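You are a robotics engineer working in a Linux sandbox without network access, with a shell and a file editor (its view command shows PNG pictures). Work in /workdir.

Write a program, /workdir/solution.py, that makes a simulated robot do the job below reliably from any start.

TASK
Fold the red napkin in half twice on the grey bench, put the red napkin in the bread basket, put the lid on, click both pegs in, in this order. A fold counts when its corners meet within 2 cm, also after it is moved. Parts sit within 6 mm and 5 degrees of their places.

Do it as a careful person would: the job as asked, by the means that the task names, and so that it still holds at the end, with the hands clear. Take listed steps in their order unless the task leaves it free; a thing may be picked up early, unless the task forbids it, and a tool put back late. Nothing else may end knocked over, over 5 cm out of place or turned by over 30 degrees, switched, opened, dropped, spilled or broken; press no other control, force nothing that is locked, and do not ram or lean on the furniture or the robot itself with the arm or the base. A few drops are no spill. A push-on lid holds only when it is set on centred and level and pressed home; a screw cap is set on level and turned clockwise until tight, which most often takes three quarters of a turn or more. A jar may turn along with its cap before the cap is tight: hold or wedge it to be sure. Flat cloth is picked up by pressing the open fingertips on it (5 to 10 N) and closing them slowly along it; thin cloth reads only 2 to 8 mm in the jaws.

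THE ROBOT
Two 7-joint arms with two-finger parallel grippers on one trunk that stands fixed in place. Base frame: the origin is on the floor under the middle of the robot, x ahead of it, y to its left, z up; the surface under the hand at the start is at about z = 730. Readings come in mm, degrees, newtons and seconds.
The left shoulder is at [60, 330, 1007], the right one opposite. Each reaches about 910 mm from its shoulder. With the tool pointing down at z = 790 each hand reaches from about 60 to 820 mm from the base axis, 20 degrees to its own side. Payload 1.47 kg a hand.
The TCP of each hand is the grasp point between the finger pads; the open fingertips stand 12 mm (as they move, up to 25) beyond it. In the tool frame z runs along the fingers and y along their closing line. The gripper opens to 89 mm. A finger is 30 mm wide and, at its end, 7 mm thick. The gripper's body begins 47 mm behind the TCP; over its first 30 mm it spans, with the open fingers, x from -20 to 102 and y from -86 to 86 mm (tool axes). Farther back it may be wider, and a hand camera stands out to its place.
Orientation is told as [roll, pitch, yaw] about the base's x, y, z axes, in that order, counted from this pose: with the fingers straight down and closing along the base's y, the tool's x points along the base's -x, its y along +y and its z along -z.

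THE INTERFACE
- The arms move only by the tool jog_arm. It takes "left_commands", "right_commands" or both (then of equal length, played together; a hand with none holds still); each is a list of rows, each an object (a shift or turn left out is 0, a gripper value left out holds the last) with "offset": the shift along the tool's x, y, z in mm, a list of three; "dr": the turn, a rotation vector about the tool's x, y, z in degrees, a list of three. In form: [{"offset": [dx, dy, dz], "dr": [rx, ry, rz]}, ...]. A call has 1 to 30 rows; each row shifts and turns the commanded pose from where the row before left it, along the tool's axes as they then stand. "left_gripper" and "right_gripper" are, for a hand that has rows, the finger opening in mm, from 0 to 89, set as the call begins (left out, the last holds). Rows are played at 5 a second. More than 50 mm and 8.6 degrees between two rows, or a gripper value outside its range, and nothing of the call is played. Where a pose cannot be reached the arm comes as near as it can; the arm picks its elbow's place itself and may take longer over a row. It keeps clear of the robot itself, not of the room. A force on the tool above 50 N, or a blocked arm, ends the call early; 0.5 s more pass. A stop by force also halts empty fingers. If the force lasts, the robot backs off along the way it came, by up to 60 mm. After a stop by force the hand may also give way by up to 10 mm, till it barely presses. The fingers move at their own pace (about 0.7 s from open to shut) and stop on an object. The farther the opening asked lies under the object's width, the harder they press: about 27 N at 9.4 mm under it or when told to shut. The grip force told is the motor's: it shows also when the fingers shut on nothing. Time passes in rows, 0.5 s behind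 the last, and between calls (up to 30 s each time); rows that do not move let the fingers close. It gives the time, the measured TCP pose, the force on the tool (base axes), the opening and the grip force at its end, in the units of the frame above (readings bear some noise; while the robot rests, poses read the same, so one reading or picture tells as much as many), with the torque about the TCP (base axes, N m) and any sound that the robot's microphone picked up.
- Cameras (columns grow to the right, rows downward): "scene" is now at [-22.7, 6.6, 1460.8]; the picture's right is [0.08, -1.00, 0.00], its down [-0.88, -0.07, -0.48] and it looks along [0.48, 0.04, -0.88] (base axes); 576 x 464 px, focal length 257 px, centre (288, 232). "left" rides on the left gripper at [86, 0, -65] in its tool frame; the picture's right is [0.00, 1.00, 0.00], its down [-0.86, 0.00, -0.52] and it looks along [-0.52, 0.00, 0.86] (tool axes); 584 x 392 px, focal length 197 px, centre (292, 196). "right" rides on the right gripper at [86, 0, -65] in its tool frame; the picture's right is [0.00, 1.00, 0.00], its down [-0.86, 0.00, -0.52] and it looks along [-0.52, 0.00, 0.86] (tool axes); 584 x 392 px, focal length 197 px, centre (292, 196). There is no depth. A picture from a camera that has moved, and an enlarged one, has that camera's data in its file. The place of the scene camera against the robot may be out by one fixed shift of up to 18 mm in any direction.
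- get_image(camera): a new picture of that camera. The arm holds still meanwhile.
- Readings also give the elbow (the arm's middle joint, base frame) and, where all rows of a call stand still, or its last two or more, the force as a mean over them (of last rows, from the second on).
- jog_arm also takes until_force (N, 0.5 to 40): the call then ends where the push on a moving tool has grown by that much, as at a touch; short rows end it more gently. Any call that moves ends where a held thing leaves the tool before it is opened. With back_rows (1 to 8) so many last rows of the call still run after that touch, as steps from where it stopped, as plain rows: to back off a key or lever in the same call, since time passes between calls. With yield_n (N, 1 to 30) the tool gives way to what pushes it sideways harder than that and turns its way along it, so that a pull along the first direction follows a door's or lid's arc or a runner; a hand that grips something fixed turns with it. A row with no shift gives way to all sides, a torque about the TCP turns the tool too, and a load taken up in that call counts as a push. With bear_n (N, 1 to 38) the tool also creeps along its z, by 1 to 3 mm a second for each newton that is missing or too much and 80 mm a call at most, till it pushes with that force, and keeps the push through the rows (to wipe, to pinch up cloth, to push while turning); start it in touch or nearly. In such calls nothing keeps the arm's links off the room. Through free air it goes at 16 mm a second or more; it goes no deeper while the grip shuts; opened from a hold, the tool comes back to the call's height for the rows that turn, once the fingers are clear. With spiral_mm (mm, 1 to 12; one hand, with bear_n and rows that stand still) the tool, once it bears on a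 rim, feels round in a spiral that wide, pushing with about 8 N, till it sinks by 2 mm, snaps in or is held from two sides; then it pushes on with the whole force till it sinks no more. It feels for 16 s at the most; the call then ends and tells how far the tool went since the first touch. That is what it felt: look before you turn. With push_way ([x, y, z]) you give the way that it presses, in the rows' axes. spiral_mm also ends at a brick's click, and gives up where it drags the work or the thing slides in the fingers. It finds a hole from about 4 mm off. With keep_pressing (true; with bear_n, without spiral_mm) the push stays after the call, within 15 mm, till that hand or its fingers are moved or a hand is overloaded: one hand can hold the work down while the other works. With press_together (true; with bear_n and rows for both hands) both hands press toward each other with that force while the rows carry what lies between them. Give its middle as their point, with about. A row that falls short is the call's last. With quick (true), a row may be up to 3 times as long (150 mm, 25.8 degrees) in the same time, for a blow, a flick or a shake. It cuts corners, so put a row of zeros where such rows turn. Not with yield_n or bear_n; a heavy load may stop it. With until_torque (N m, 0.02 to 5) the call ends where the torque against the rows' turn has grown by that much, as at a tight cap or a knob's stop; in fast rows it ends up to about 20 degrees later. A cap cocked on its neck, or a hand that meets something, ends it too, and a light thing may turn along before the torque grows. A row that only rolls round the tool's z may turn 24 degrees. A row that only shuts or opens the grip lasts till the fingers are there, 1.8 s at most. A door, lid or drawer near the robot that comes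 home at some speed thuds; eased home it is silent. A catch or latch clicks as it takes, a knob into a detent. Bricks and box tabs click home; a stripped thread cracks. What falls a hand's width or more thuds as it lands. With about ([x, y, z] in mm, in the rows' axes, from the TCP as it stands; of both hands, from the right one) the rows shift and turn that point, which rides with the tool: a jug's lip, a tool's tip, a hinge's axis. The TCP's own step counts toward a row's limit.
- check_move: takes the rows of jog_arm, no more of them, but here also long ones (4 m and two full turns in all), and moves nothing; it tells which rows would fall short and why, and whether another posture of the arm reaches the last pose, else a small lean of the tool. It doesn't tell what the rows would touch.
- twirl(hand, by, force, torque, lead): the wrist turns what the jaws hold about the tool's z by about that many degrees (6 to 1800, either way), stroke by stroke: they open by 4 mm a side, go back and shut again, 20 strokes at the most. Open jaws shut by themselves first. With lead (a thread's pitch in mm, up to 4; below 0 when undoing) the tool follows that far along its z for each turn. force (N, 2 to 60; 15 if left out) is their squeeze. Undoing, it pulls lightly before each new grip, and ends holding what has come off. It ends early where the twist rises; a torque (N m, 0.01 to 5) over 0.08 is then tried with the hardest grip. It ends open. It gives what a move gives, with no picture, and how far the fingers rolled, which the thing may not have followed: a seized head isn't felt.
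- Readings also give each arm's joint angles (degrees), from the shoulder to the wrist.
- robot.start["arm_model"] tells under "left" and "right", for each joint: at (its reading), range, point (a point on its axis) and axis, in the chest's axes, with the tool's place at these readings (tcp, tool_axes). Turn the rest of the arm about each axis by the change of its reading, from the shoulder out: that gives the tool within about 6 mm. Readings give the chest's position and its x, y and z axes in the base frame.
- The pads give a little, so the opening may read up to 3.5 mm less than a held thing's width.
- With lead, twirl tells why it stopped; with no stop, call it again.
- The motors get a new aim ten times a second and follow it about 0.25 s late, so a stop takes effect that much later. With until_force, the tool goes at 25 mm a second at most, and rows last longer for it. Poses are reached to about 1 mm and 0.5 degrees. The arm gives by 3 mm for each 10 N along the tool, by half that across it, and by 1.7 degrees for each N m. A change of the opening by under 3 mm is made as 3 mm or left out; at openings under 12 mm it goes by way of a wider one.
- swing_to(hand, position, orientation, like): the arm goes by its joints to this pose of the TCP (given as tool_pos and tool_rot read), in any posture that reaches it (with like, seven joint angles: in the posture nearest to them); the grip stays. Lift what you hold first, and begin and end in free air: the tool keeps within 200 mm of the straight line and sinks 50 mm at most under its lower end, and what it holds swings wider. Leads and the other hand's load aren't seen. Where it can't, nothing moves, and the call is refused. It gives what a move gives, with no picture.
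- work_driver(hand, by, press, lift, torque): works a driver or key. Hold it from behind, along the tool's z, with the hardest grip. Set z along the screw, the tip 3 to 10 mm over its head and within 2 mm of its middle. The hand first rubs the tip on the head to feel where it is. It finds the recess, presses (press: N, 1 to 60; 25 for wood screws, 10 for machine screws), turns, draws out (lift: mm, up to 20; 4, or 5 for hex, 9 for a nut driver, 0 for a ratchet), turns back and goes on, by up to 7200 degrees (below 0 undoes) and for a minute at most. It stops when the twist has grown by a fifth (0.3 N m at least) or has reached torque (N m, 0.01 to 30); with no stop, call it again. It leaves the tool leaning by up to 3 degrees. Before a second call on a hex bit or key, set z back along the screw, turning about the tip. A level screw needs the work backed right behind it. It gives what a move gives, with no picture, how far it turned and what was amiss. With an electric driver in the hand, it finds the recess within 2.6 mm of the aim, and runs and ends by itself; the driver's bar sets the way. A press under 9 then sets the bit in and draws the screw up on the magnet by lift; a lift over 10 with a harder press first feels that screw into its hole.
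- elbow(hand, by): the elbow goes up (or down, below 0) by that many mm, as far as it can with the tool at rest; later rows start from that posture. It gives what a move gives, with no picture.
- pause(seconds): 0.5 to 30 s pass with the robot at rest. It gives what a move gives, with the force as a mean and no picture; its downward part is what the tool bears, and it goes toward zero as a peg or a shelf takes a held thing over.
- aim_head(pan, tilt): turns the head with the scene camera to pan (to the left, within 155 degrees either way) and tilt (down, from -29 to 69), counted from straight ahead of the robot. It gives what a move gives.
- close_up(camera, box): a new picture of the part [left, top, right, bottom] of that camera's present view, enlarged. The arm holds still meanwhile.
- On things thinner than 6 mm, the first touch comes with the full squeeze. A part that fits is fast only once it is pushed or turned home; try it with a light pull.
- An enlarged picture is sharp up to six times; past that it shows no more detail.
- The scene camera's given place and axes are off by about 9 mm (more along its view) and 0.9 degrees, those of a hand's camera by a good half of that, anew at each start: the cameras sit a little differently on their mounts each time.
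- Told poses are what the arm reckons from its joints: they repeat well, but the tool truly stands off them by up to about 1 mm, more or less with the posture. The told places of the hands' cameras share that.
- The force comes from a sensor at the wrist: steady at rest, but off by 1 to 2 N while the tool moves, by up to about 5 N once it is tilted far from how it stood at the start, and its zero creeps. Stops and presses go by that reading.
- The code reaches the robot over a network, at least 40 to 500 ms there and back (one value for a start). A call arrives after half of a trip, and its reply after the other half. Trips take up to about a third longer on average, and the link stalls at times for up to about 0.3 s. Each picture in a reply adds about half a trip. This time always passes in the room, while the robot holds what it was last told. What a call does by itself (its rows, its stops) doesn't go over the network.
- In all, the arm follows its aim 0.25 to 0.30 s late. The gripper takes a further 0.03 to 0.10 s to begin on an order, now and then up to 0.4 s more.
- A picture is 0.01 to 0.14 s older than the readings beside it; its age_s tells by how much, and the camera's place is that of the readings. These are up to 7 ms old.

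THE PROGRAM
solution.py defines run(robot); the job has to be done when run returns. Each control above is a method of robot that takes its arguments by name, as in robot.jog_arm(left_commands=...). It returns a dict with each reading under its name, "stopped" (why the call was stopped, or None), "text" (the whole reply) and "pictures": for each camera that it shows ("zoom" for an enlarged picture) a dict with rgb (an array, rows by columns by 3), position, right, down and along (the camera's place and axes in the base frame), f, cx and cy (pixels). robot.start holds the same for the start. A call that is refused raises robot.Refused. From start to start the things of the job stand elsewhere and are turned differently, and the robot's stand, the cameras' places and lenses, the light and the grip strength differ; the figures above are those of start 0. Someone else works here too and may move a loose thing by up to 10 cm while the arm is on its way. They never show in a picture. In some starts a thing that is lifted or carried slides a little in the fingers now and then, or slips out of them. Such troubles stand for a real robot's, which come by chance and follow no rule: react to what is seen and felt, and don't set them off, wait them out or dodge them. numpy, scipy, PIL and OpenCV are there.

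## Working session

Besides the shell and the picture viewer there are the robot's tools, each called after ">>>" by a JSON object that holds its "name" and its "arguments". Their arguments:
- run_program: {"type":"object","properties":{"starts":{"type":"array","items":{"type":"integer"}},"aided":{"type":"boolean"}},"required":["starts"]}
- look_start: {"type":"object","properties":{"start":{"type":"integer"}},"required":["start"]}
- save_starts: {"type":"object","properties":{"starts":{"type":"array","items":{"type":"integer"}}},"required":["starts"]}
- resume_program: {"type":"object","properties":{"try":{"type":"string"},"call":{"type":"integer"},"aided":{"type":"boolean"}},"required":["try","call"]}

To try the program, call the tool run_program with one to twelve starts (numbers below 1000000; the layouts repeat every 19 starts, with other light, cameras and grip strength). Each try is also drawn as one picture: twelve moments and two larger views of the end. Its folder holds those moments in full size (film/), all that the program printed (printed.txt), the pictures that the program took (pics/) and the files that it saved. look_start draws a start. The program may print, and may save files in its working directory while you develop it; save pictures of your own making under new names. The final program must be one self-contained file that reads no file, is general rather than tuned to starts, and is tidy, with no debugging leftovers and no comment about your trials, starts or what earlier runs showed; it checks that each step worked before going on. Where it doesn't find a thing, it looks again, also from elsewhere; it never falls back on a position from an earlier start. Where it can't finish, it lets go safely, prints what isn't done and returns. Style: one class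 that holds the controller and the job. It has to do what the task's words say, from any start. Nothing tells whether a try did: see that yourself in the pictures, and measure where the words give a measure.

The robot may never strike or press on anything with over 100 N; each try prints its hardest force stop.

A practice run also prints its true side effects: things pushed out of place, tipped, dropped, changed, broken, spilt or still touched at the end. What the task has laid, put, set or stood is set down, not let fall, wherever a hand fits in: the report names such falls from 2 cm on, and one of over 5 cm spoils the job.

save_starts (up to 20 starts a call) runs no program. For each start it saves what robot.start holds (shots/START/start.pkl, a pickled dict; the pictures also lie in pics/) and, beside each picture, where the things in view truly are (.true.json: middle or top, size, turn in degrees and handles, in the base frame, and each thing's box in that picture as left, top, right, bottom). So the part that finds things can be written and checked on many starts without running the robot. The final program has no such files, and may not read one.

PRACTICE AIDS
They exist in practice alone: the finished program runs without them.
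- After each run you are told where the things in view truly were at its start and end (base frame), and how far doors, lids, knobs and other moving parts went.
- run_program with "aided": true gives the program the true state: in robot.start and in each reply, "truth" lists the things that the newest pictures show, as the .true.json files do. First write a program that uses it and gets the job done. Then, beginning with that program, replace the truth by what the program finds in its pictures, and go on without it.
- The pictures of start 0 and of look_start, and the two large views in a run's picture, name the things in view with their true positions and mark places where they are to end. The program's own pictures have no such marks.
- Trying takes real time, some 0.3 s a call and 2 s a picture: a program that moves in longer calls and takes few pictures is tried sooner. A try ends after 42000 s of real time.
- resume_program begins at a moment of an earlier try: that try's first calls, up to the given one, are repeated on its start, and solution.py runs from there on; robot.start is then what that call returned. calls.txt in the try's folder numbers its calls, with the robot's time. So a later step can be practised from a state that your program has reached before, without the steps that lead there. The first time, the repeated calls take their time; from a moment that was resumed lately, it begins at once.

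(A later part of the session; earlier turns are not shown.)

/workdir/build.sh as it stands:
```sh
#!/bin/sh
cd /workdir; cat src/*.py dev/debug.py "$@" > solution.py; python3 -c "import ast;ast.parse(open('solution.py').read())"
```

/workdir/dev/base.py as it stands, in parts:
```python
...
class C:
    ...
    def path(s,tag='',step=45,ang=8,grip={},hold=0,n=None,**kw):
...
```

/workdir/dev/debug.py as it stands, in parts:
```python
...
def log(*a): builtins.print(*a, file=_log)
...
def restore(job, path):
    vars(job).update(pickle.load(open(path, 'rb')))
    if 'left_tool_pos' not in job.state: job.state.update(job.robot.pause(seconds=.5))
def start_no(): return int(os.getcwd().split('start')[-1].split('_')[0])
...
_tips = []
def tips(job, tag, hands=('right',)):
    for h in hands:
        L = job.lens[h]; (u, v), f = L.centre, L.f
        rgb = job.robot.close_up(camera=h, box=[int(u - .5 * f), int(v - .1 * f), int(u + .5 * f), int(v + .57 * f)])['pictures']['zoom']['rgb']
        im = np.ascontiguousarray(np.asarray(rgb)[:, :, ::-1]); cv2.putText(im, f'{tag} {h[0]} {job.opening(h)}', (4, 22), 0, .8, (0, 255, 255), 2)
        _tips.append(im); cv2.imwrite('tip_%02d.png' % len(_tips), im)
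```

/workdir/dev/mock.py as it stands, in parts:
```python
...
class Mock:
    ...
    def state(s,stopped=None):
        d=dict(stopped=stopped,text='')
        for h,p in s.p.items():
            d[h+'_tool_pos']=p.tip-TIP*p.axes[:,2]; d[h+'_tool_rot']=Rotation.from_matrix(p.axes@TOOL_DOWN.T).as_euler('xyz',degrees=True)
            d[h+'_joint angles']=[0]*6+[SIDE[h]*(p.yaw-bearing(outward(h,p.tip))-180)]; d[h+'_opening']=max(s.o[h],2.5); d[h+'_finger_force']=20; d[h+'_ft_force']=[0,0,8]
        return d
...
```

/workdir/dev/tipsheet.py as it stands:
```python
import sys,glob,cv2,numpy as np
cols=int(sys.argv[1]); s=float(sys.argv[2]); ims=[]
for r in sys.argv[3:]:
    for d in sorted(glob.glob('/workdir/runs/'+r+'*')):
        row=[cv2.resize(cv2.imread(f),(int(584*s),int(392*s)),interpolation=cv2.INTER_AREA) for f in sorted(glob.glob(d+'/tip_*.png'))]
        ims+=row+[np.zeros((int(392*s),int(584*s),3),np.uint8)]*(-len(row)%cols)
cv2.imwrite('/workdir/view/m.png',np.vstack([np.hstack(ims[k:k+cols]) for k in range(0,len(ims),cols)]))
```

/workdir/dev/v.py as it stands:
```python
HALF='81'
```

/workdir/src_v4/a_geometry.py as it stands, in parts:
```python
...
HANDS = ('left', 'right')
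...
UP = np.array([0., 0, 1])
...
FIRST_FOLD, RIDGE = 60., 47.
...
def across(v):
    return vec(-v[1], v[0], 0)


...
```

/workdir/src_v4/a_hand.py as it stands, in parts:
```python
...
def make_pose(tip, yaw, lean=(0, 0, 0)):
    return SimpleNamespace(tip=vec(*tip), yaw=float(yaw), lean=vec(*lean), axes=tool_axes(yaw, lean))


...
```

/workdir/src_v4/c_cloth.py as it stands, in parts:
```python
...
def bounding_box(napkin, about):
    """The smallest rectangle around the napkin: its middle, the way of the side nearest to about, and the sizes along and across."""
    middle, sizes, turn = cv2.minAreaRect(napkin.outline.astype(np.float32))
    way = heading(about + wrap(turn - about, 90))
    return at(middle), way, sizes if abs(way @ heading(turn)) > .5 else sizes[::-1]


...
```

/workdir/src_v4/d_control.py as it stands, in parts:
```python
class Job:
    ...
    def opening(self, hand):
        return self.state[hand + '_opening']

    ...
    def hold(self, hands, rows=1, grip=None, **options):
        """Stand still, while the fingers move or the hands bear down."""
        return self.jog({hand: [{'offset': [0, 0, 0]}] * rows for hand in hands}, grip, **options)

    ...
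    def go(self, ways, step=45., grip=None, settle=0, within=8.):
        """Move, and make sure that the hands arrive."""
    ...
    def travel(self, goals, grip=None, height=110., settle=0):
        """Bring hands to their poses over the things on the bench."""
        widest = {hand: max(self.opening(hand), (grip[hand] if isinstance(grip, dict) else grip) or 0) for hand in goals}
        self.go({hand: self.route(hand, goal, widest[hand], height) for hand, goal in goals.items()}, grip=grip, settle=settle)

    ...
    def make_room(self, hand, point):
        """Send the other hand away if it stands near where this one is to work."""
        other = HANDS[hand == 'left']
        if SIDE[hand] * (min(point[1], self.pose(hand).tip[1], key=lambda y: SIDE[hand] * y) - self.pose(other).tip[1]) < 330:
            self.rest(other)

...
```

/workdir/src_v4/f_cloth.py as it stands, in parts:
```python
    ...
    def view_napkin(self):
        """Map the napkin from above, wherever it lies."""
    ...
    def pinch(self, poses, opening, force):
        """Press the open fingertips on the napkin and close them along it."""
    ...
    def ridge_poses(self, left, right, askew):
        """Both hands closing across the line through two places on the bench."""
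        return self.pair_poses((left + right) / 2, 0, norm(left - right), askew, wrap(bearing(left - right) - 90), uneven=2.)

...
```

View /workdir/view/m.png

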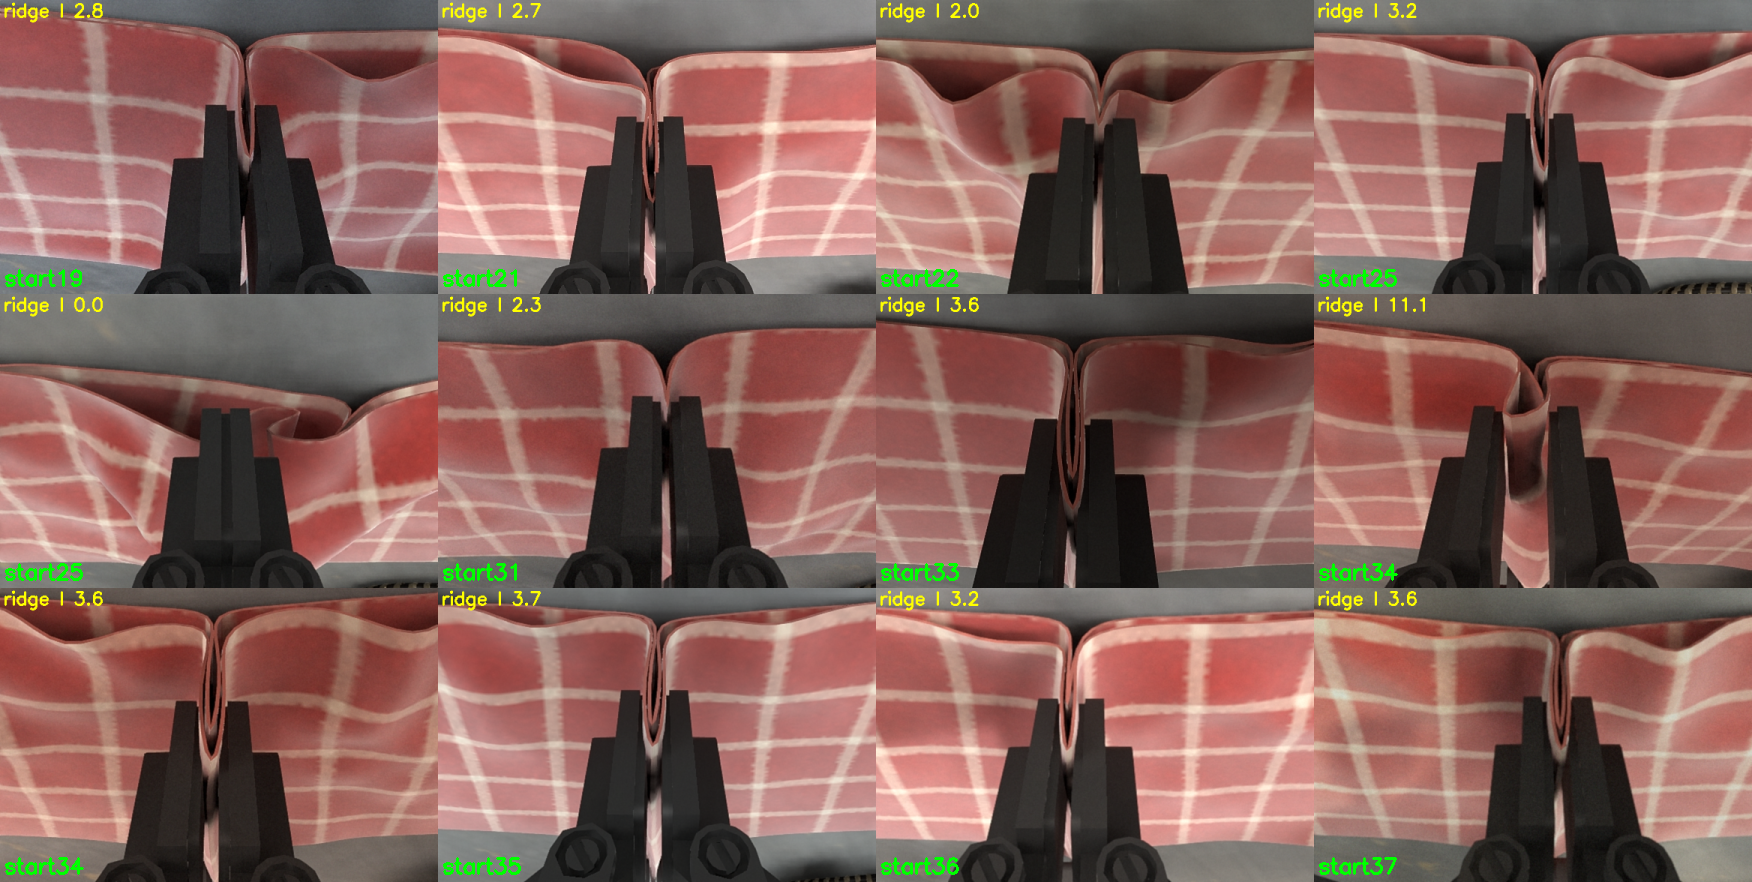

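```bash
cd /workdir; cat > dev/y1.py <<'E'
HALVES = {25: ('099', 80), 36: ('099', 96), 34: ('099', 100), 19: ('099', 134), 21: ('099', 150), 31: ('099', 153), 22: ('099', 227), 33: ('099', 103)}
def wide(job, tag, h='left'):
    L = job.lens[h]; (u, v), f = L.centre, L.f
    rgb = job.robot.close_up(camera=h, box=[int(u - .9 * f), int(v - .45 * f), int(u + .9 * f), int(v + .76 * f)])['pictures']['zoom']['rgb']
    im = np.ascontiguousarray(np.asarray(rgb)[:, :, ::-1]); cv2.putText(im, f'{tag} {job.opening("left")} {job.opening("right")}', (4, 22), 0, .8, (0, 255, 255), 2)
    _tips.append(im); cv2.imwrite('tip_%02d.png' % len(_tips), im)
def frame(napkin):
    centre, way, _ = bounding_box(napkin, FIRST_FOLD)
    u, v = (napkin.outline - centre[:2]) @ way[:2], (napkin.outline - centre[:2]) @ across(way)[:2]
    fold, rim = (np.median(u[(abs(v) < 40) & (side * u > 0)]) for side in (-1, 1))
    return centre + fold * way, centre + rim * way, way
def watch(job, napkin, inset, lean, op, force, steps):
    self = job; fold, rim, way = frame(napkin); askew = dict.fromkeys(HANDS, 0)
    poses = self.ridge_poses(rim - 27 * way, fold + 22 * way, askew)
    pick = make_pose(fold + inset * way, poses['right'].yaw, lean * way)
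    self.make_room('right', pick.tip)
    self.pinch({'right': pick}, op, force); self.hold(['right'], 1, grip=0); log('RES right', self.opening('right'), self.state['right_finger_force']); tips(job, 'right')
    for k, (drag, lift, ln) in enumerate(steps):
        goal = {'right': make_pose(pick.tip - drag * way + UP * lift, pick.yaw, ln * way)}
        eye = make_pose(rim + (35 - drag) * way + UP * 50, poses['left'].yaw, -25 * way)
        if k == 0: self.go(goal, step=10.); self.travel({'left': eye}, grip=89)
        else: self.go({**goal, 'left': eye}, step=10., settle=1)
        wide(job, f'd{drag} h{lift} l{ln}')
def main(job):
    r, c = HALVES[start_no()]; restore(job, '../%s_start%d/state_half%d.pkl' % (r, start_no(), c))
    nap = job.view_napkin(); VARIANT[0](job, nap, *VARIANT[1:])
E
echo "VARIANT = (watch, 6, 0, 47, 8, [(0, 15, 0), (0, 15, 16), (20, 15, 16), (40, 15, 16), (40, 30, 16), (60, 30, 16), (60, 50, 16)])" > dev/v.py; ./build.sh dev/y1.py dev/v.py
```

```text
(no output)
```

>>> {"name": "resume_program", "arguments": {"try": "099_start19", "call": 134, "aided": true}}

```text
start 19: the program ran to its end; ended at 398 s after 25 calls; force stops 0; side effects: bread napkin is still touched; picture: runs/100_start19/film.png
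truly, at the start (base frame, mm): red napkin middle [426.0, 38.0, 750.0], its own corners [[520.0, 85.0, 731.0], [451.0, -18.0, 731.0], [446.0, -89.0, 735.0], [336.0, 157.0, 731.0]], 30% lying open; grey bench top [475.0, 40.0, 730.0], turned -90.0 degrees; bread basket top [450.0, -345.0, 734.0], turned -55.0 degrees; bread basket middle [450.0, -345.0, 757.0], turned -55.0 degrees; woven basket lid middle [383.0, 411.0, 757.0], turned -104.0 degrees; red lid peg middle [394.0, 187.0, 740.0], turned 7.0 degrees; red lid peg middle [235.0, 171.0, 740.0], turned -21.0 degrees
truly, at the end (base frame, mm): red napkin middle [400.0, -20.0, 743.0], its own corners [[566.0, -17.0, 731.0], [335.0, 124.0, 731.0], [340.0, 115.0, 733.0], [548.0, -11.0, 732.0]], 42% lying open; grey bench top [475.0, 40.0, 730.0], turned -90.0 degrees; bread basket top [450.0, -345.0, 734.0], turned -55.0 degrees; bread basket middle [450.0, -345.0, 757.0], turned -55.0 degrees; woven basket lid middle [383.0, 411.0, 757.0], turned -104.0 degrees; red lid peg middle [625.0, 257.0, 741.0], turned -46.0 degrees; red lid peg middle [279.0, 253.0, 741.0], turned -46.0 degrees
```

```bash
cd /workdir; grep "RES\|Error" runs/100*/log.txt; python3 dev/tipsheet.py 4 0.75 100
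```

```text
RES op [2.0]
RES right 2.0 7.9
```

View /workdir/view/m.png

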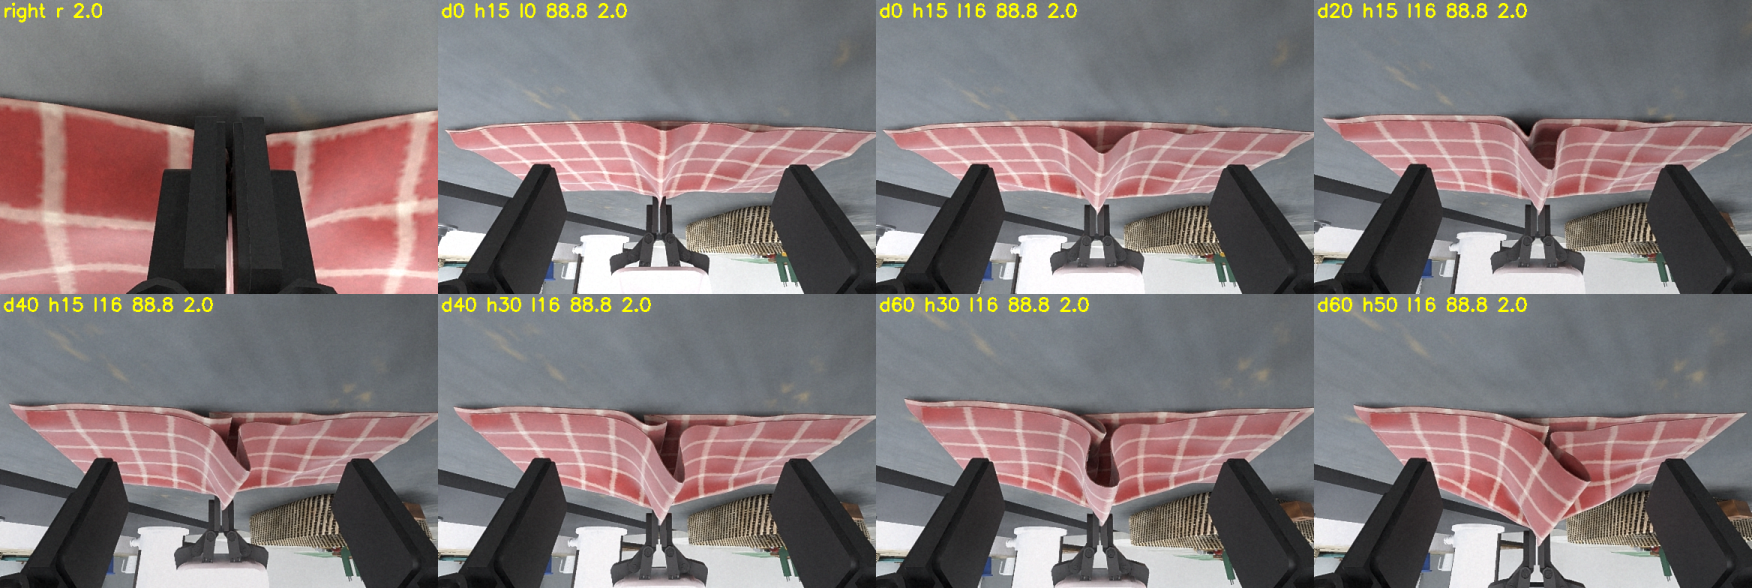

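```bash
cd /workdir; cat dev/kb.py dev/k2.py dev/k3.py dev/k4.py dev/k5.py | cut -c1-220; for r in 05[0-7] 059 06* 07* 08[0-8]; do for d in runs/${r}_*; do echo -n "${d#runs/}: "; tail -1 $d/solution.py 2>/dev/null | cut -c1-100; grep RES $d/log.txt | cut -c5-60 | tr '\n' '|' | cut -c1-200; echo; done; done 2>/dev/null | head -80
```

```text
def run_no(): return int(os.path.basename(os.getcwd()).split('_')[0])
def pair(job, centre, turn, height, gap, flipped=(), uneven=40., pitch=0):
    out = {}
    for h in HANDS:
        way = -SIDE[h] * heading(turn + 90)
        out[h] = job.cloth_pose(h, at(centre - way * gap / 2, height), bearing(way) + 180 * (h in flipped), lean_apart(gap), uneven)
        if pitch: p = out[h]; out[h] = make_pose(p.tip, p.yaw, p.lean + max(0, pitch - p.lean @ heading(turn)) * heading(turn))
    return out
def double(job, a, b, opening, force, goal, turn2, way, flipped=(), wipe=55, low=10, wide=44, quiet=False, pitch=0):
    """a: left place, b: right place; lays along way*heading(turn2) so that the result is centred on goal"""
    gap, centre, turn = norm(a - b), (a + b) / 2, wrap(bearing(a - b) - 90)
    poses = pair(job, centre, turn, 0, gap, flipped, 2.)
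    job.pinch(poses, opening, force); quiet or where(job, 'closed')
    c = lambda d: goal + way * d * heading(turn2); P = lambda d, z, share=1: pair(job, c(d), turn2, z, gap, flipped, pitch=pitch * share)
    top = 190 - opening / 2 + 15
    st = [{h: shifted(poses[h], UP * 110) for h in HANDS}] + [pair(job, centre + s * (c(-145) - centre), turn + s * (turn2 - turn), top, gap, flipped) for s in (0, .33, .67, 1)]
    job.both(st, step=25., settle=4); quiet or where(job, 'hang')
    end = 88 - opening / 2
    job.both([P(d, z) for d, z in ((-140, top - 20), (-85, top - 50), (-5, 45), (end - 25, 30), (end, low))], step=25.); quiet or where(job, 'laid')
    job.hold(HANDS, 1, grip=wide)
    job.both([P(end + wipe, low, .6), P(end + wipe + 10, 80, .3)], step=20.)
    job.heap = job.zone[None, :2]
    return where(job, 'left')
def first(job, op, wipe, low=10, quiet=False):
    nap = job.view_napkin(); mid = find_middle_line(nap)
    L, R = mid['left'].place, mid['right'].place; w = unit(R - L)
    Q = double(job, L + 20 * w, R - 20 * w, op, 8, job.zone + vec(20, 20, 0), -60, -1, ('right',), wipe, low, quiet=quiet)
    nap = job.view_napkin(); keep(job, 'half'); mark(job, 'half')
    return nap, Q
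def second(job, nap, Q, op, force, wipe, way=1, low=12, inset=(30, 24), quiet=False, pitch=0, wide=44):
    centre, ways, sizes = bounding_box(nap); k = int(np.argmin(sizes)); edge = at(Q.mean(0)); w = ways[k] * np.sign((centre - edge) @ ways[k])
    log('RES box', centre, sizes, edge)
    Q = double(job, edge + (sizes[k] - inset[0]) * w, edge + inset[1] * w, op, force, job.zone + vec(85 * bool(pitch), 0, 0), 0, way, (), wipe, low, wide, quiet=quiet, pitch=pitch)
    nap = job.view_napkin(); keep(job, 'quarter'); mark(job, 'quarter')
    return nap, Q

def transfer(job, nap, Q, d, op, force, enter, quiet=False):
    corner = at(Q.mean(0)); out = unit(corner - bounding_box(nap)[0]); C = job.basket.centre
    u = min((heading(job.basket.yaw + 45 + 90 * k) for k in range(4)), key=lambda w: abs(wrap(bearing(w) - enter)))
    p0 = corner - d * out; turn = wrap(bearing(u) - bearing(out))
    yaw = min((bearing(out), bearing(out) + 180), key=lambda y: max(wrist_yaw('right', p0, y)[1], wrist_yaw('right', C + 80 * u, y + turn)[1]))
    pose = job.cloth_pose('right', p0, yaw); job.make_room('right', p0)
    job.pinch({'right': pose}, op, force); quiet or where(job, 'closed')
    A = lambda along, h: job.aim('right', at(C + along * u, h), yaw + turn, op)
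    job.go({'right': [shifted(pose, UP * 40 + 15 * out), A(-215, 105), A(-60, 90)]}, step=22.); quiet or where(job, 'rim')
    job.go({'right': [A(60, 45), A(135 - d, 25), A(120 - d, 8)]}, step=18.); quiet or where(job, 'in')
    job.let_go('right', op, 90.); job.heap = C[None, :2]
    Q = where(job, 'left'); job._view = job.look('right', at(C, 8), 150, 330); keep(job, 'basket')
def recover(job):
    for h in HANDS:
        if job.opening(h) < 30:
            job.hold([h], 1, grip=60)
    job.rest(*HANDS)
def upkeep(job):
    for h in HANDS:
        J = job.state[h + '_joint angles']
        if max(abs(J[0]), abs(J[2])) > 70: job.straighten(h)
def main(job):
    k = start_no() - 20; job.variant = ['perp', 'par', 'diag'][k % 3]; kind = 'CABD'[k % 4]; pitch = [40, 55][k // 3 % 2]
    log('RES', job.variant, kind, pitch)
    job.calibrate()
    for h in HANDS: job.straighten(h)
    job.survey(); mid = None; job.plan_zone(); log('RES zone', job.zone, job.wall, len(job.pegs), job.rack)
    passes = 0; tag = 'p0'; laid = False
    for n in range(26):
        try:
            upkeep(job)
            nap = job.view_napkin(); keep(job, tag); mark(job, 'n%d' % n)
            if job.clear_zone(nap): log('RES cleared'); continue
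            mid = find_middle_line(nap)
            if mid: break
            if laid and nap.area > .6 * NAPKIN ** 2: laid = False; job.smooth(nap, -job.way); tag = 'p%ds' % passes; continue
            if passes >= 6: break
            passes += 1; tag = 'p%d' % passes; job.spread(nap, 0 if passes < 5 else 20); laid = True
        except RuntimeError as e:
            log('RES RETRY', e); recover(job)
    if not mid: return
    mark(job, 'flat')
    job.fold_once(mid); nap = job.view_napkin(); keep(job, 'half'); mark(job, 'half'); upkeep(job)
    job.fold_again(nap, pitch); nap = job.view_napkin(); keep(job, 'quarter'); mark(job, 'quarter'); where(job, 'Q'); upkeep(job)
    job.put_napkin(nap, kind); job._view = job.look('right', at(job.basket.centre, 8), 170, 400); keep(job, 'basket'); where(job, 'B')
def upkeep(job):
    for h in HANDS:
        J = job.state[h + '_joint angles']
        if max(abs(J[0]), abs(J[2]), abs(J[4])) > 70 or J[5] < 0: job.straighten(h)
def main(job):
    restore(job, '../058_start%d/state_flat.pkl' % start_no())
    nap = job.view_napkin(); job.fold_once(find_middle_line(nap)); upkeep(job); job.verbose = 1
    nap = job.view_napkin(); keep(job, 'half'); where(job, 'H'); mark(job, 'half')
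    job.fold_again(nap, 50, 9, 40); upkeep(job); nap = job.view_napkin(); keep(job, 'quarter'); where(job, 'Q'); mark(job, 'quarter')
    job.put_napkin(nap, 'D'); job._view = job.look('right', at(job.basket.centre, 8), 170, 400); keep(job, 'basket'); where(job, 'B')
def main(job):
    restore(job, '../058_start%d/state_half.pkl' % start_no()); job.verbose = 1
    nap = job.view_napkin(); keep(job, 'half'); where(job, 'H')
    job.fold_again(nap, 80, 10, 40, roll=-13., inset=24.); nap = job.view_napkin(); keep(job, 'quarter'); where(job, 'Q')
def test(job, op, F, inset, drag, high, rop):
    nap = job.view_napkin(); centre, way, (width, length) = bounding_box(nap, FIRST_FOLD)
    Q0 = own(job); log('RES', op, F, inset, drag, high, rop, 'Q0', ((Q0 - centre) @ across(way)).round(), ((Q0 - centre) @ way).round())
    c = centre; a, b = c - (width / 2 - 22) * way, c + (width / 2 - inset) * way
    poses = job.pair_poses((a + b) / 2, 0, norm(a - b), dict.fromkeys(HANDS, 0), wrap(bearing(a - b) - 90), uneven=2.)
    job.travel({h: shifted(p, UP * (25 if h == 'left' else 35)) for h, p in poses.items()}, grip={'left': op, 'right': rop})
    def pinch(h, F):
        pose = poses[h]; low = shifted(pose, UP * (2 + pose.tip[2] - fingertips(pose, op)[:, 2].min()))
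        job.move({h: low}, step=6., until_force=F)
        for _ in range(5):
            job.hold([h], 2, bear_n=F)
            if job.force(h)[2] > F / 2: break
        job.hold([h], 1, grip=0, bear_n=F)
    pinch('left', F)
    pose = poses['right']; low = {'left': shifted(poses['left'], UP * 15), 'right': shifted(pose, UP * (high + pose.tip[2] - fingertips(pose, 0)[:, 2].min()))}
    job.move({h: [p, shifted(p, -drag * way)] for h, p in low.items()}, step=10., settle=1); tips(job, 'drag')
    Q = own(job); log('RES drag', ((Q - Q0) @ across(way)).round(), ((Q - Q0) @ way).round(), job.opening('left'))
    poses = {h: shifted(p, -drag * way) for h, p in poses.items()}; c = c - drag * way
    job.hold(['right'], 1, grip=0); tips(job, 'pinched')
    Q = own(job); log('RES moved', ((Q - Q0) @ across(way)).round(), ((Q - Q0) @ way).round())
    job.both([{h: shifted(p, UP * (185 + (high if h == 'right' else 0))) for h, p in poses.items()}], step=25., settle=3)
    Q = own(job); log('RES hanging z', Q[:, 2] - 730, 'u', ((Q - c) @ way).round(), job.opening('left'), job.opening('right'))
def main(job):
    restore(job, '../058_start%d/state_half.pkl' % start_no())
    test(job, *{21: (48, 12, 27, 38, 12, 48), 28: (48, 12, 27, 38, 17, 48), 30: (48, 12, 27, 46, 17, 40)}[start_no()])
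050_start34:     nap = job.view_napkin(); keep(job, 'p1')
p0 call 2 t 296 sides 345 274 342 275 diag 443 435 open |open 2.3 5.7|up [[433, 114, 347], [426, -184, 344], [421, -180, 92], |wait [[433, 114, 347], [426, -184, 345], [411, -185, 88]|vertical [[432, 

051_start35:     nap = job.view_napkin(); keep(job, 'quarter'); mark(job, 'quarter')
flat call 2 t 253 sides 345 339 340 341 diag 485 480 ope|flat [[668, -168, 1], [323, -166, 1], [323, 173, 1], [66|mid err [ 1.5 -0.2 -1.5] [-0.1 -1.  -1. ]|free [([0.9, -0.7, 0.6], [0.0, 0.0, 0.0]), (

052_start35:     nap = job.view_napkin(); keep(job, 'quarter'); mark(job, 'quarter')
closed [[638, -168, 1], [352, -165, 1], [359, 178, 2], [|hang [[705, -169, 36], [690, -159, 26], [688, 180, 40], |laid [[606, -169, 2], [616, -160, 4], [599, 182, 1], [60|left [[606, -169, 2], [615, -

053_start35:     second(job, nap, Q, op2, f2, wipe2)
closed [[650, -170, 1], [345, -167, 1], [344, 176, 1], [|hang [[456, -198, 27], [458, -189, 29], [750, -11, 31], |laid [[423, -144, 2], [425, -140, 1], [719, 36, 2], [717|left [[423, -144, 2], [425, -

054_start35:     second(job, nap, Q, op2, f2, wipe2)
closed [[633, -169, 1], [360, -166, 1], [359, 177, 1], [|hang [[458, -202, 33], [459, -190, 34], [743, 0, 36], [7|laid [[420, -138, 2], [423, -133, 1], [719, 41, 1], [716|left [[420, -138, 2], [423, -

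055_start35:     second(job, nap, Q, op2, f2, wipe2)
closed [[650, -170, 1], [344, -167, 1], [343, 176, 1], [|hang [[453, -195, 26], [456, -189, 29], [746, -8, 31], [|laid [[421, -144, 2], [423, -139, 1], [719, 33, 1], [718|left [[421, -144, 2], [423, -

056_start35:         transfer(job, nap, Q, 58, 72, 12, -55)
left [[422, -143, 2], [423, -137, 1], [720, 33, 1], [719|half call 14 t 291 sides 6 342 3 344 diag 346 340 open 0|box [533.3  16.5 730. ] (348.0052185058594, 177.91998291|closed [[453, -128, 2], [440,

057_start35:         transfer(job, nap, Q, 58, 72, 12, -55)
left [[423, -144, 2], [425, -140, 1], [721, 35, 1], [718|half call 14 t 290 sides 4 343 5 343 diag 347 339 open 0|box [533.   16.3 730. ] (348.778564453125, 177.354034423|closed [[442, -134, 2], [442,

059_start21:         job.hold(HANDS, 1, grip=op); job.both([{h: shifted(p, UP * 60) for h, p in poses.items()}])
op [2.7, 2.0]|-100 47 22 moved [-19. -19.  22.  10.]|op [2.0, 3.7]|100 72 10 moved [-32. -35.   4.  11.]|op [16.7, 2.4]|0 47 32 moved [ 2. 19. 24. 24.]|

060_start30:         job.hold(HANDS, 1, grip=op); job.both([{h: shifted(p, UP * 60) for h, p in poses.items()}])
op [2.7, 2.7]|-100 72 22 moved [-27. -33.  39.  34.]|op [3.2, 7.6]|100 47 16 moved [-14. -10. -31. -26.]|op [3.2, 2.4]|0 47 30 moved [ 9.  2. 18.  1.]|

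061_start28:         job.hold(HANDS, 1, grip=op); job.both([{h: shifted(p, UP * 60) for h, p in poses.items()}])
op [71.0, 4.1]|the napkin was not caught|-100 47 30 moved [-13. -13.  24.  24.]|op [1.9, 2.2]|100 47 22 moved [ 15.  -7. -11. -13.]|op [3.3, 3.3]|0 72 16 moved [-23. -17.  30.  29.]|

062_start28:     job.put_napkin(nap, 'D'); job._view = job.look('right', at(job.basket.centre, 8), 170, 400); kee
half call 2 t 217 sides 4 346 6 345 diag 348 342 open 0.|H [[620, 166, 1], [619, 162, 1], [320, -12, 8], [322, -8|op [4.1, 3.3]|pinched [[592, 181, 1], [581, 154, 1], [355, 5, 7], [353|lifted [[543, 1

063_start24:     job.put_napkin(nap, 'D'); job._view = job.look('right', at(job.basket.centre, 8), 170, 400); kee
op [2.4, 2.4]|lifted [[689, 163, 1], [686, -175, 1], [497, -175, 1], [|hanging [[761, -35, 30], [470, -210, 25], [464, -206, 28|laid [[732, 11, 4], [436, -159, 5], [425, -151, 4], [729|half call 17 t 

064_start28:     job.fold_again(nap, 50, 9, 40); nap = job.view_napkin(); keep(job, 'quarter'); where(job, 'Q')
half call 2 t 217 sides 4 346 6 345 diag 348 342 open 0.|H [[620, 166, 1], [619, 162, 1], [320, -12, 8], [322, -8|op [3.3, 1.9]|pinched [[604, 153, 1], [598, 143, 3], [334, -3, 8], [33|lifted [[557, 1

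065_start21:     job.fold_again(nap, 50, 9, 40); nap = job.view_napkin(); keep(job, 'quarter'); where(job, 'Q')
half call 2 t 219 sides 8 343 4 347 diag 351 340 open 0.|H [[712, 18, 1], [706, 13, 5], [407, -157, 5], [409, -15|op [3.1, 2.4]|pinched [[697, 11, 1], [687, 4, 3], [426, -149, 4], [432|lifted [[647, -

066_start30:     job.fold_again(nap, 50, 9, 40); nap = job.view_napkin(); keep(job, 'quarter'); where(job, 'Q')
half call 2 t 217 sides 24 337 7 342 diag 350 330 open 0|H [[737, 17, 1], [725, 11, 22], [435, -161, 1], [441, -1|op [4.1, 3.2]|pinched [[718, 3, 1], [704, -1, 24], [452, -152, 1], [45|lifted [[669, -

067_start21:         job.hold(HANDS, 1, grip=op); job.both([{h: shifted(p, UP * 60) for h, p in poses.items()}]);
0 50 9 moved [-14. -18.  23.  21.] 5.1 2.0|-100 84 9 moved [-8. -5. 50. 39.] 6.8 4.1|

068_start21:     job.fold_again(nap, 80, 10, 40, roll=-13., inset=24.); nap = job.view_napkin(); keep(job, 'quart
half call 2 t 219 sides 8 343 4 347 diag 351 340 open 0.|H [[712, 18, 1], [706, 13, 5], [407, -157, 5], [409, -15|op [2.7, 2.7]|pinched [[690, 21, 1], [673, 1, 3], [438, -139, 4], [436|lifted [[638, -

069_start28:     job.fold_again(nap, 80, 10, 40, roll=-13., inset=24.); nap = job.view_napkin(); keep(job, 'quart
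half call 2 t 217 sides 4 346 6 345 diag 348 342 open 0.|H [[620, 166, 1], [619, 162, 1], [320, -12, 8], [322, -8|op [4.1, 3.0]|pinched [[600, 163, 1], [590, 144, 3], [356, 4, 7], [354|lifted [[553, 1

070_start30:     job.fold_again(nap, 80, 10, 40, roll=-13., inset=24.); nap = job.view_napkin(); keep(job, 'quart
half call 2 t 217 sides 24 337 7 342 diag 350 330 open 0|H [[737, 17, 1], [725, 11, 22], [435, -161, 1], [441, -1|op [3.2, 10.5]|pinched [[712, 18, 1], [694, 3, 22], [466, -143, 1], [46|lifted [[666, 

071_start21:     test(job, 72, 20, 0, 28)
op [9.9, 3.1]|72 20 0 28 moved [-36. -37.  36.  36.] [ 7.  5. -1.  2.]|hanging z [ 1. 35. 33. 35.] u [47. 79. 83. 82.] 9.9 3.1|

072_start28:     test(job, 72, 20, 0, 28)
op [4.8, 3.7]|72 20 0 28 moved [-35. -35.  36.  35.] [ 1.  1. -0.  1.]|hanging z [31. 35. 35. 33.] u [81. 85. 84. 80.] 4.8 3.7|

073_start30:     test(job, 72, 20, 0, 28)
op [3.2, 3.5]|72 20 0 28 moved [-51. -45.  35.  32.] [17. 11. -1. -1.]|hanging z [33. 55. 33. 34.] u [87. 81. 84. 81.] 3.2 3.5|

074_start21:     test(job, 33, 20, 0, 28)
op [4.8, 2.4]|33 20 0 28 moved [ -8. -17.  18.  18.] [-4. -2.  2.  3.]|hanging z [ 1. 20. 15.  8.] u [16. 79. 80.  7.] 4.8 2.4|

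075_start28:     test(job, 33, 20, 0, 28)
op [5.2, 2.2]|33 20 0 28 moved [-18. -19.  20.  19.] [6. 5. 5. 5.]|hanging z [14. 31. 23. 16.] u [83. 92. 88. 81.] 5.2 2.2|

076_start30:     test(job, 33, 20, 0, 28)
op [1.6, 1.9]|33 20 0 28 moved [ -4. -18.  19.   9.] [-10.  -5.   1.  |hanging z [ 2. 28. 13.  1.] u [ 0. 75. 75. 12.] 1.6 1.9|

077_start21:     test(job, 68, 20, 0, 30)
left moved [-7. -7. 13. 13.] [-21. -21. -20. -17.] 10.5|68 20 0 30 moved [-23. -41.  52.  46.] [-7.  2.  9.  6.]|hanging z [ 1. 35. 45.  6.] u [ 2. 80. 83.  5.] 10.5 2.4|
```

```bash
cd /workdir; cat > dev/v.py <<'E'
def run_no(): return int(os.path.basename(os.getcwd()).split('_')[0])
VARIANT = {101: (watch, 22, 16, 47, 12, [(0, 15, 16), (10, 15, 16), (20, 15, 16), (30, 15, 16), (40, 15, 16), (50, 15, 16), (70, 15, 16)]),
           102: (watch, 15, 16, 47, 12, [(0, 15, 8), (10, 15, 8), (20, 15, 8), (30, 15, 8), (40, 15, 8), (50, 15, 8), (70, 15, 8)]),
           103: (watch, 17, 30, 47, 12, [(0, 17, 25), (10, 17, 25), (20, 17, 25), (30, 17, 25), (40, 17, 25), (50, 17, 25), (70, 17, 25)])}[run_no()]
E
./build.sh dev/y1.py dev/v.py
```

```text
(no output)
```

>>> {"name": "resume_program", "arguments": {"try": "099_start19", "call": 134, "aided": true}}

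```text
start 19: the program ran to its end; ended at 395 s after 25 calls; force stops 0; side effects: bread napkin is still touched; picture: runs/101_start19/film.png
truly, at the start (base frame, mm): red napkin middle [426.0, 38.0, 750.0], its own corners [[520.0, 85.0, 731.0], [451.0, -18.0, 731.0], [446.0, -89.0, 735.0], [336.0, 157.0, 731.0]], 30% lying open; grey bench top [475.0, 40.0, 730.0], turned -90.0 degrees; bread basket top [450.0, -345.0, 734.0], turned -55.0 degrees; bread basket middle [450.0, -345.0, 757.0], turned -55.0 degrees; woven basket lid middle [383.0, 411.0, 757.0], turned -104.0 degrees; red lid peg middle [394.0, 187.0, 740.0], turned 7.0 degrees; red lid peg middle [235.0, 171.0, 740.0], turned -21.0 degrees
truly, at the end (base frame, mm): red napkin middle [398.0, -17.0, 734.0], its own corners [[563.0, -9.0, 731.0], [324.0, 124.0, 731.0], [325.0, 123.0, 732.0], [560.0, -7.0, 732.0]], 45% lying open; grey bench top [475.0, 40.0, 730.0], turned -90.0 degrees; bread basket top [450.0, -345.0, 734.0], turned -55.0 degrees; bread basket middle [450.0, -345.0, 757.0], turned -55.0 degrees; woven basket lid middle [383.0, 411.0, 757.0], turned -104.0 degrees; red lid peg middle [625.0, 257.0, 741.0], turned -46.0 degrees; red lid peg middle [279.0, 253.0, 741.0], turned -46.0 degrees
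```

>>> {"name": "resume_program", "arguments": {"try": "099_start19", "call": 134, "aided": true}}

```text
start 19: the program ran to its end; ended at 397 s after 25 calls; force stops 0; side effects: bread napkin is still touched; picture: runs/102_start19/film.png
truly, at the start (base frame, mm): red napkin middle [426.0, 38.0, 750.0], its own corners [[520.0, 85.0, 731.0], [451.0, -18.0, 731.0], [446.0, -89.0, 735.0], [336.0, 157.0, 731.0]], 30% lying open; grey bench top [475.0, 40.0, 730.0], turned -90.0 degrees; bread basket top [450.0, -345.0, 734.0], turned -55.0 degrees; bread basket middle [450.0, -345.0, 757.0], turned -55.0 degrees; woven basket lid middle [383.0, 411.0, 757.0], turned -104.0 degrees; red lid peg middle [394.0, 187.0, 740.0], turned 7.0 degrees; red lid peg middle [235.0, 171.0, 740.0], turned -21.0 degrees
truly, at the end (base frame, mm): red napkin middle [398.0, -18.0, 734.0], its own corners [[562.0, -10.0, 731.0], [325.0, 124.0, 731.0], [325.0, 122.0, 732.0], [560.0, -9.0, 731.0]], 45% lying open; grey bench top [475.0, 40.0, 730.0], turned -90.0 degrees; bread basket top [450.0, -345.0, 734.0], turned -55.0 degrees; bread basket middle [450.0, -345.0, 757.0], turned -55.0 degrees; woven basket lid middle [383.0, 411.0, 757.0], turned -104.0 degrees; red lid peg middle [625.0, 257.0, 741.0], turned -46.0 degrees; red lid peg middle [279.0, 253.0, 741.0], turned -46.0 degrees
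```

>>> {"name": "resume_program", "arguments": {"try": "099_start19", "call": 134, "aided": true}}

```text
start 19: the program ran to its end; ended at 395 s after 25 calls; force stops 0; side effects: bread napkin is still touched; picture: runs/103_start19/film.png
truly, at the start (base frame, mm): red napkin middle [426.0, 38.0, 750.0], its own corners [[520.0, 85.0, 731.0], [451.0, -18.0, 731.0], [446.0, -89.0, 735.0], [336.0, 157.0, 731.0]], 30% lying open; grey bench top [475.0, 40.0, 730.0], turned -90.0 degrees; bread basket top [450.0, -345.0, 734.0], turned -55.0 degrees; bread basket middle [450.0, -345.0, 757.0], turned -55.0 degrees; woven basket lid middle [383.0, 411.0, 757.0], turned -104.0 degrees; red lid peg middle [394.0, 187.0, 740.0], turned 7.0 degrees; red lid peg middle [235.0, 171.0, 740.0], turned -21.0 degrees
truly, at the end (base frame, mm): red napkin middle [399.0, -26.0, 734.0], its own corners [[566.0, -27.0, 731.0], [319.0, 126.0, 731.0], [318.0, 122.0, 732.0], [561.0, -27.0, 732.0]], 45% lying open; grey bench top [475.0, 40.0, 730.0], turned -90.0 degrees; bread basket top [450.0, -345.0, 734.0], turned -55.0 degrees; bread basket middle [450.0, -345.0, 757.0], turned -55.0 degrees; woven basket lid middle [383.0, 411.0, 757.0], turned -104.0 degrees; red lid peg middle [625.0, 257.0, 741.0], turned -46.0 degrees; red lid peg middle [279.0, 253.0, 741.0], turned -46.0 degrees
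```

```bash
cd /workdir; grep "RES\|Error" runs/10[123]*/log.txt; python3 dev/tipsheet.py 4 0.75 101 102 103
```

```text
runs/101_start19/log.txt:RES op [2.8]
runs/101_start19/log.txt:RES right 2.8 27.8
runs/102_start19/log.txt:RES op [3.2]
runs/102_start19/log.txt:RES right 3.2 7.9
runs/103_start19/log.txt:RES op [1.6]
runs/103_start19/log.txt:RES right 1.6 28.2
```

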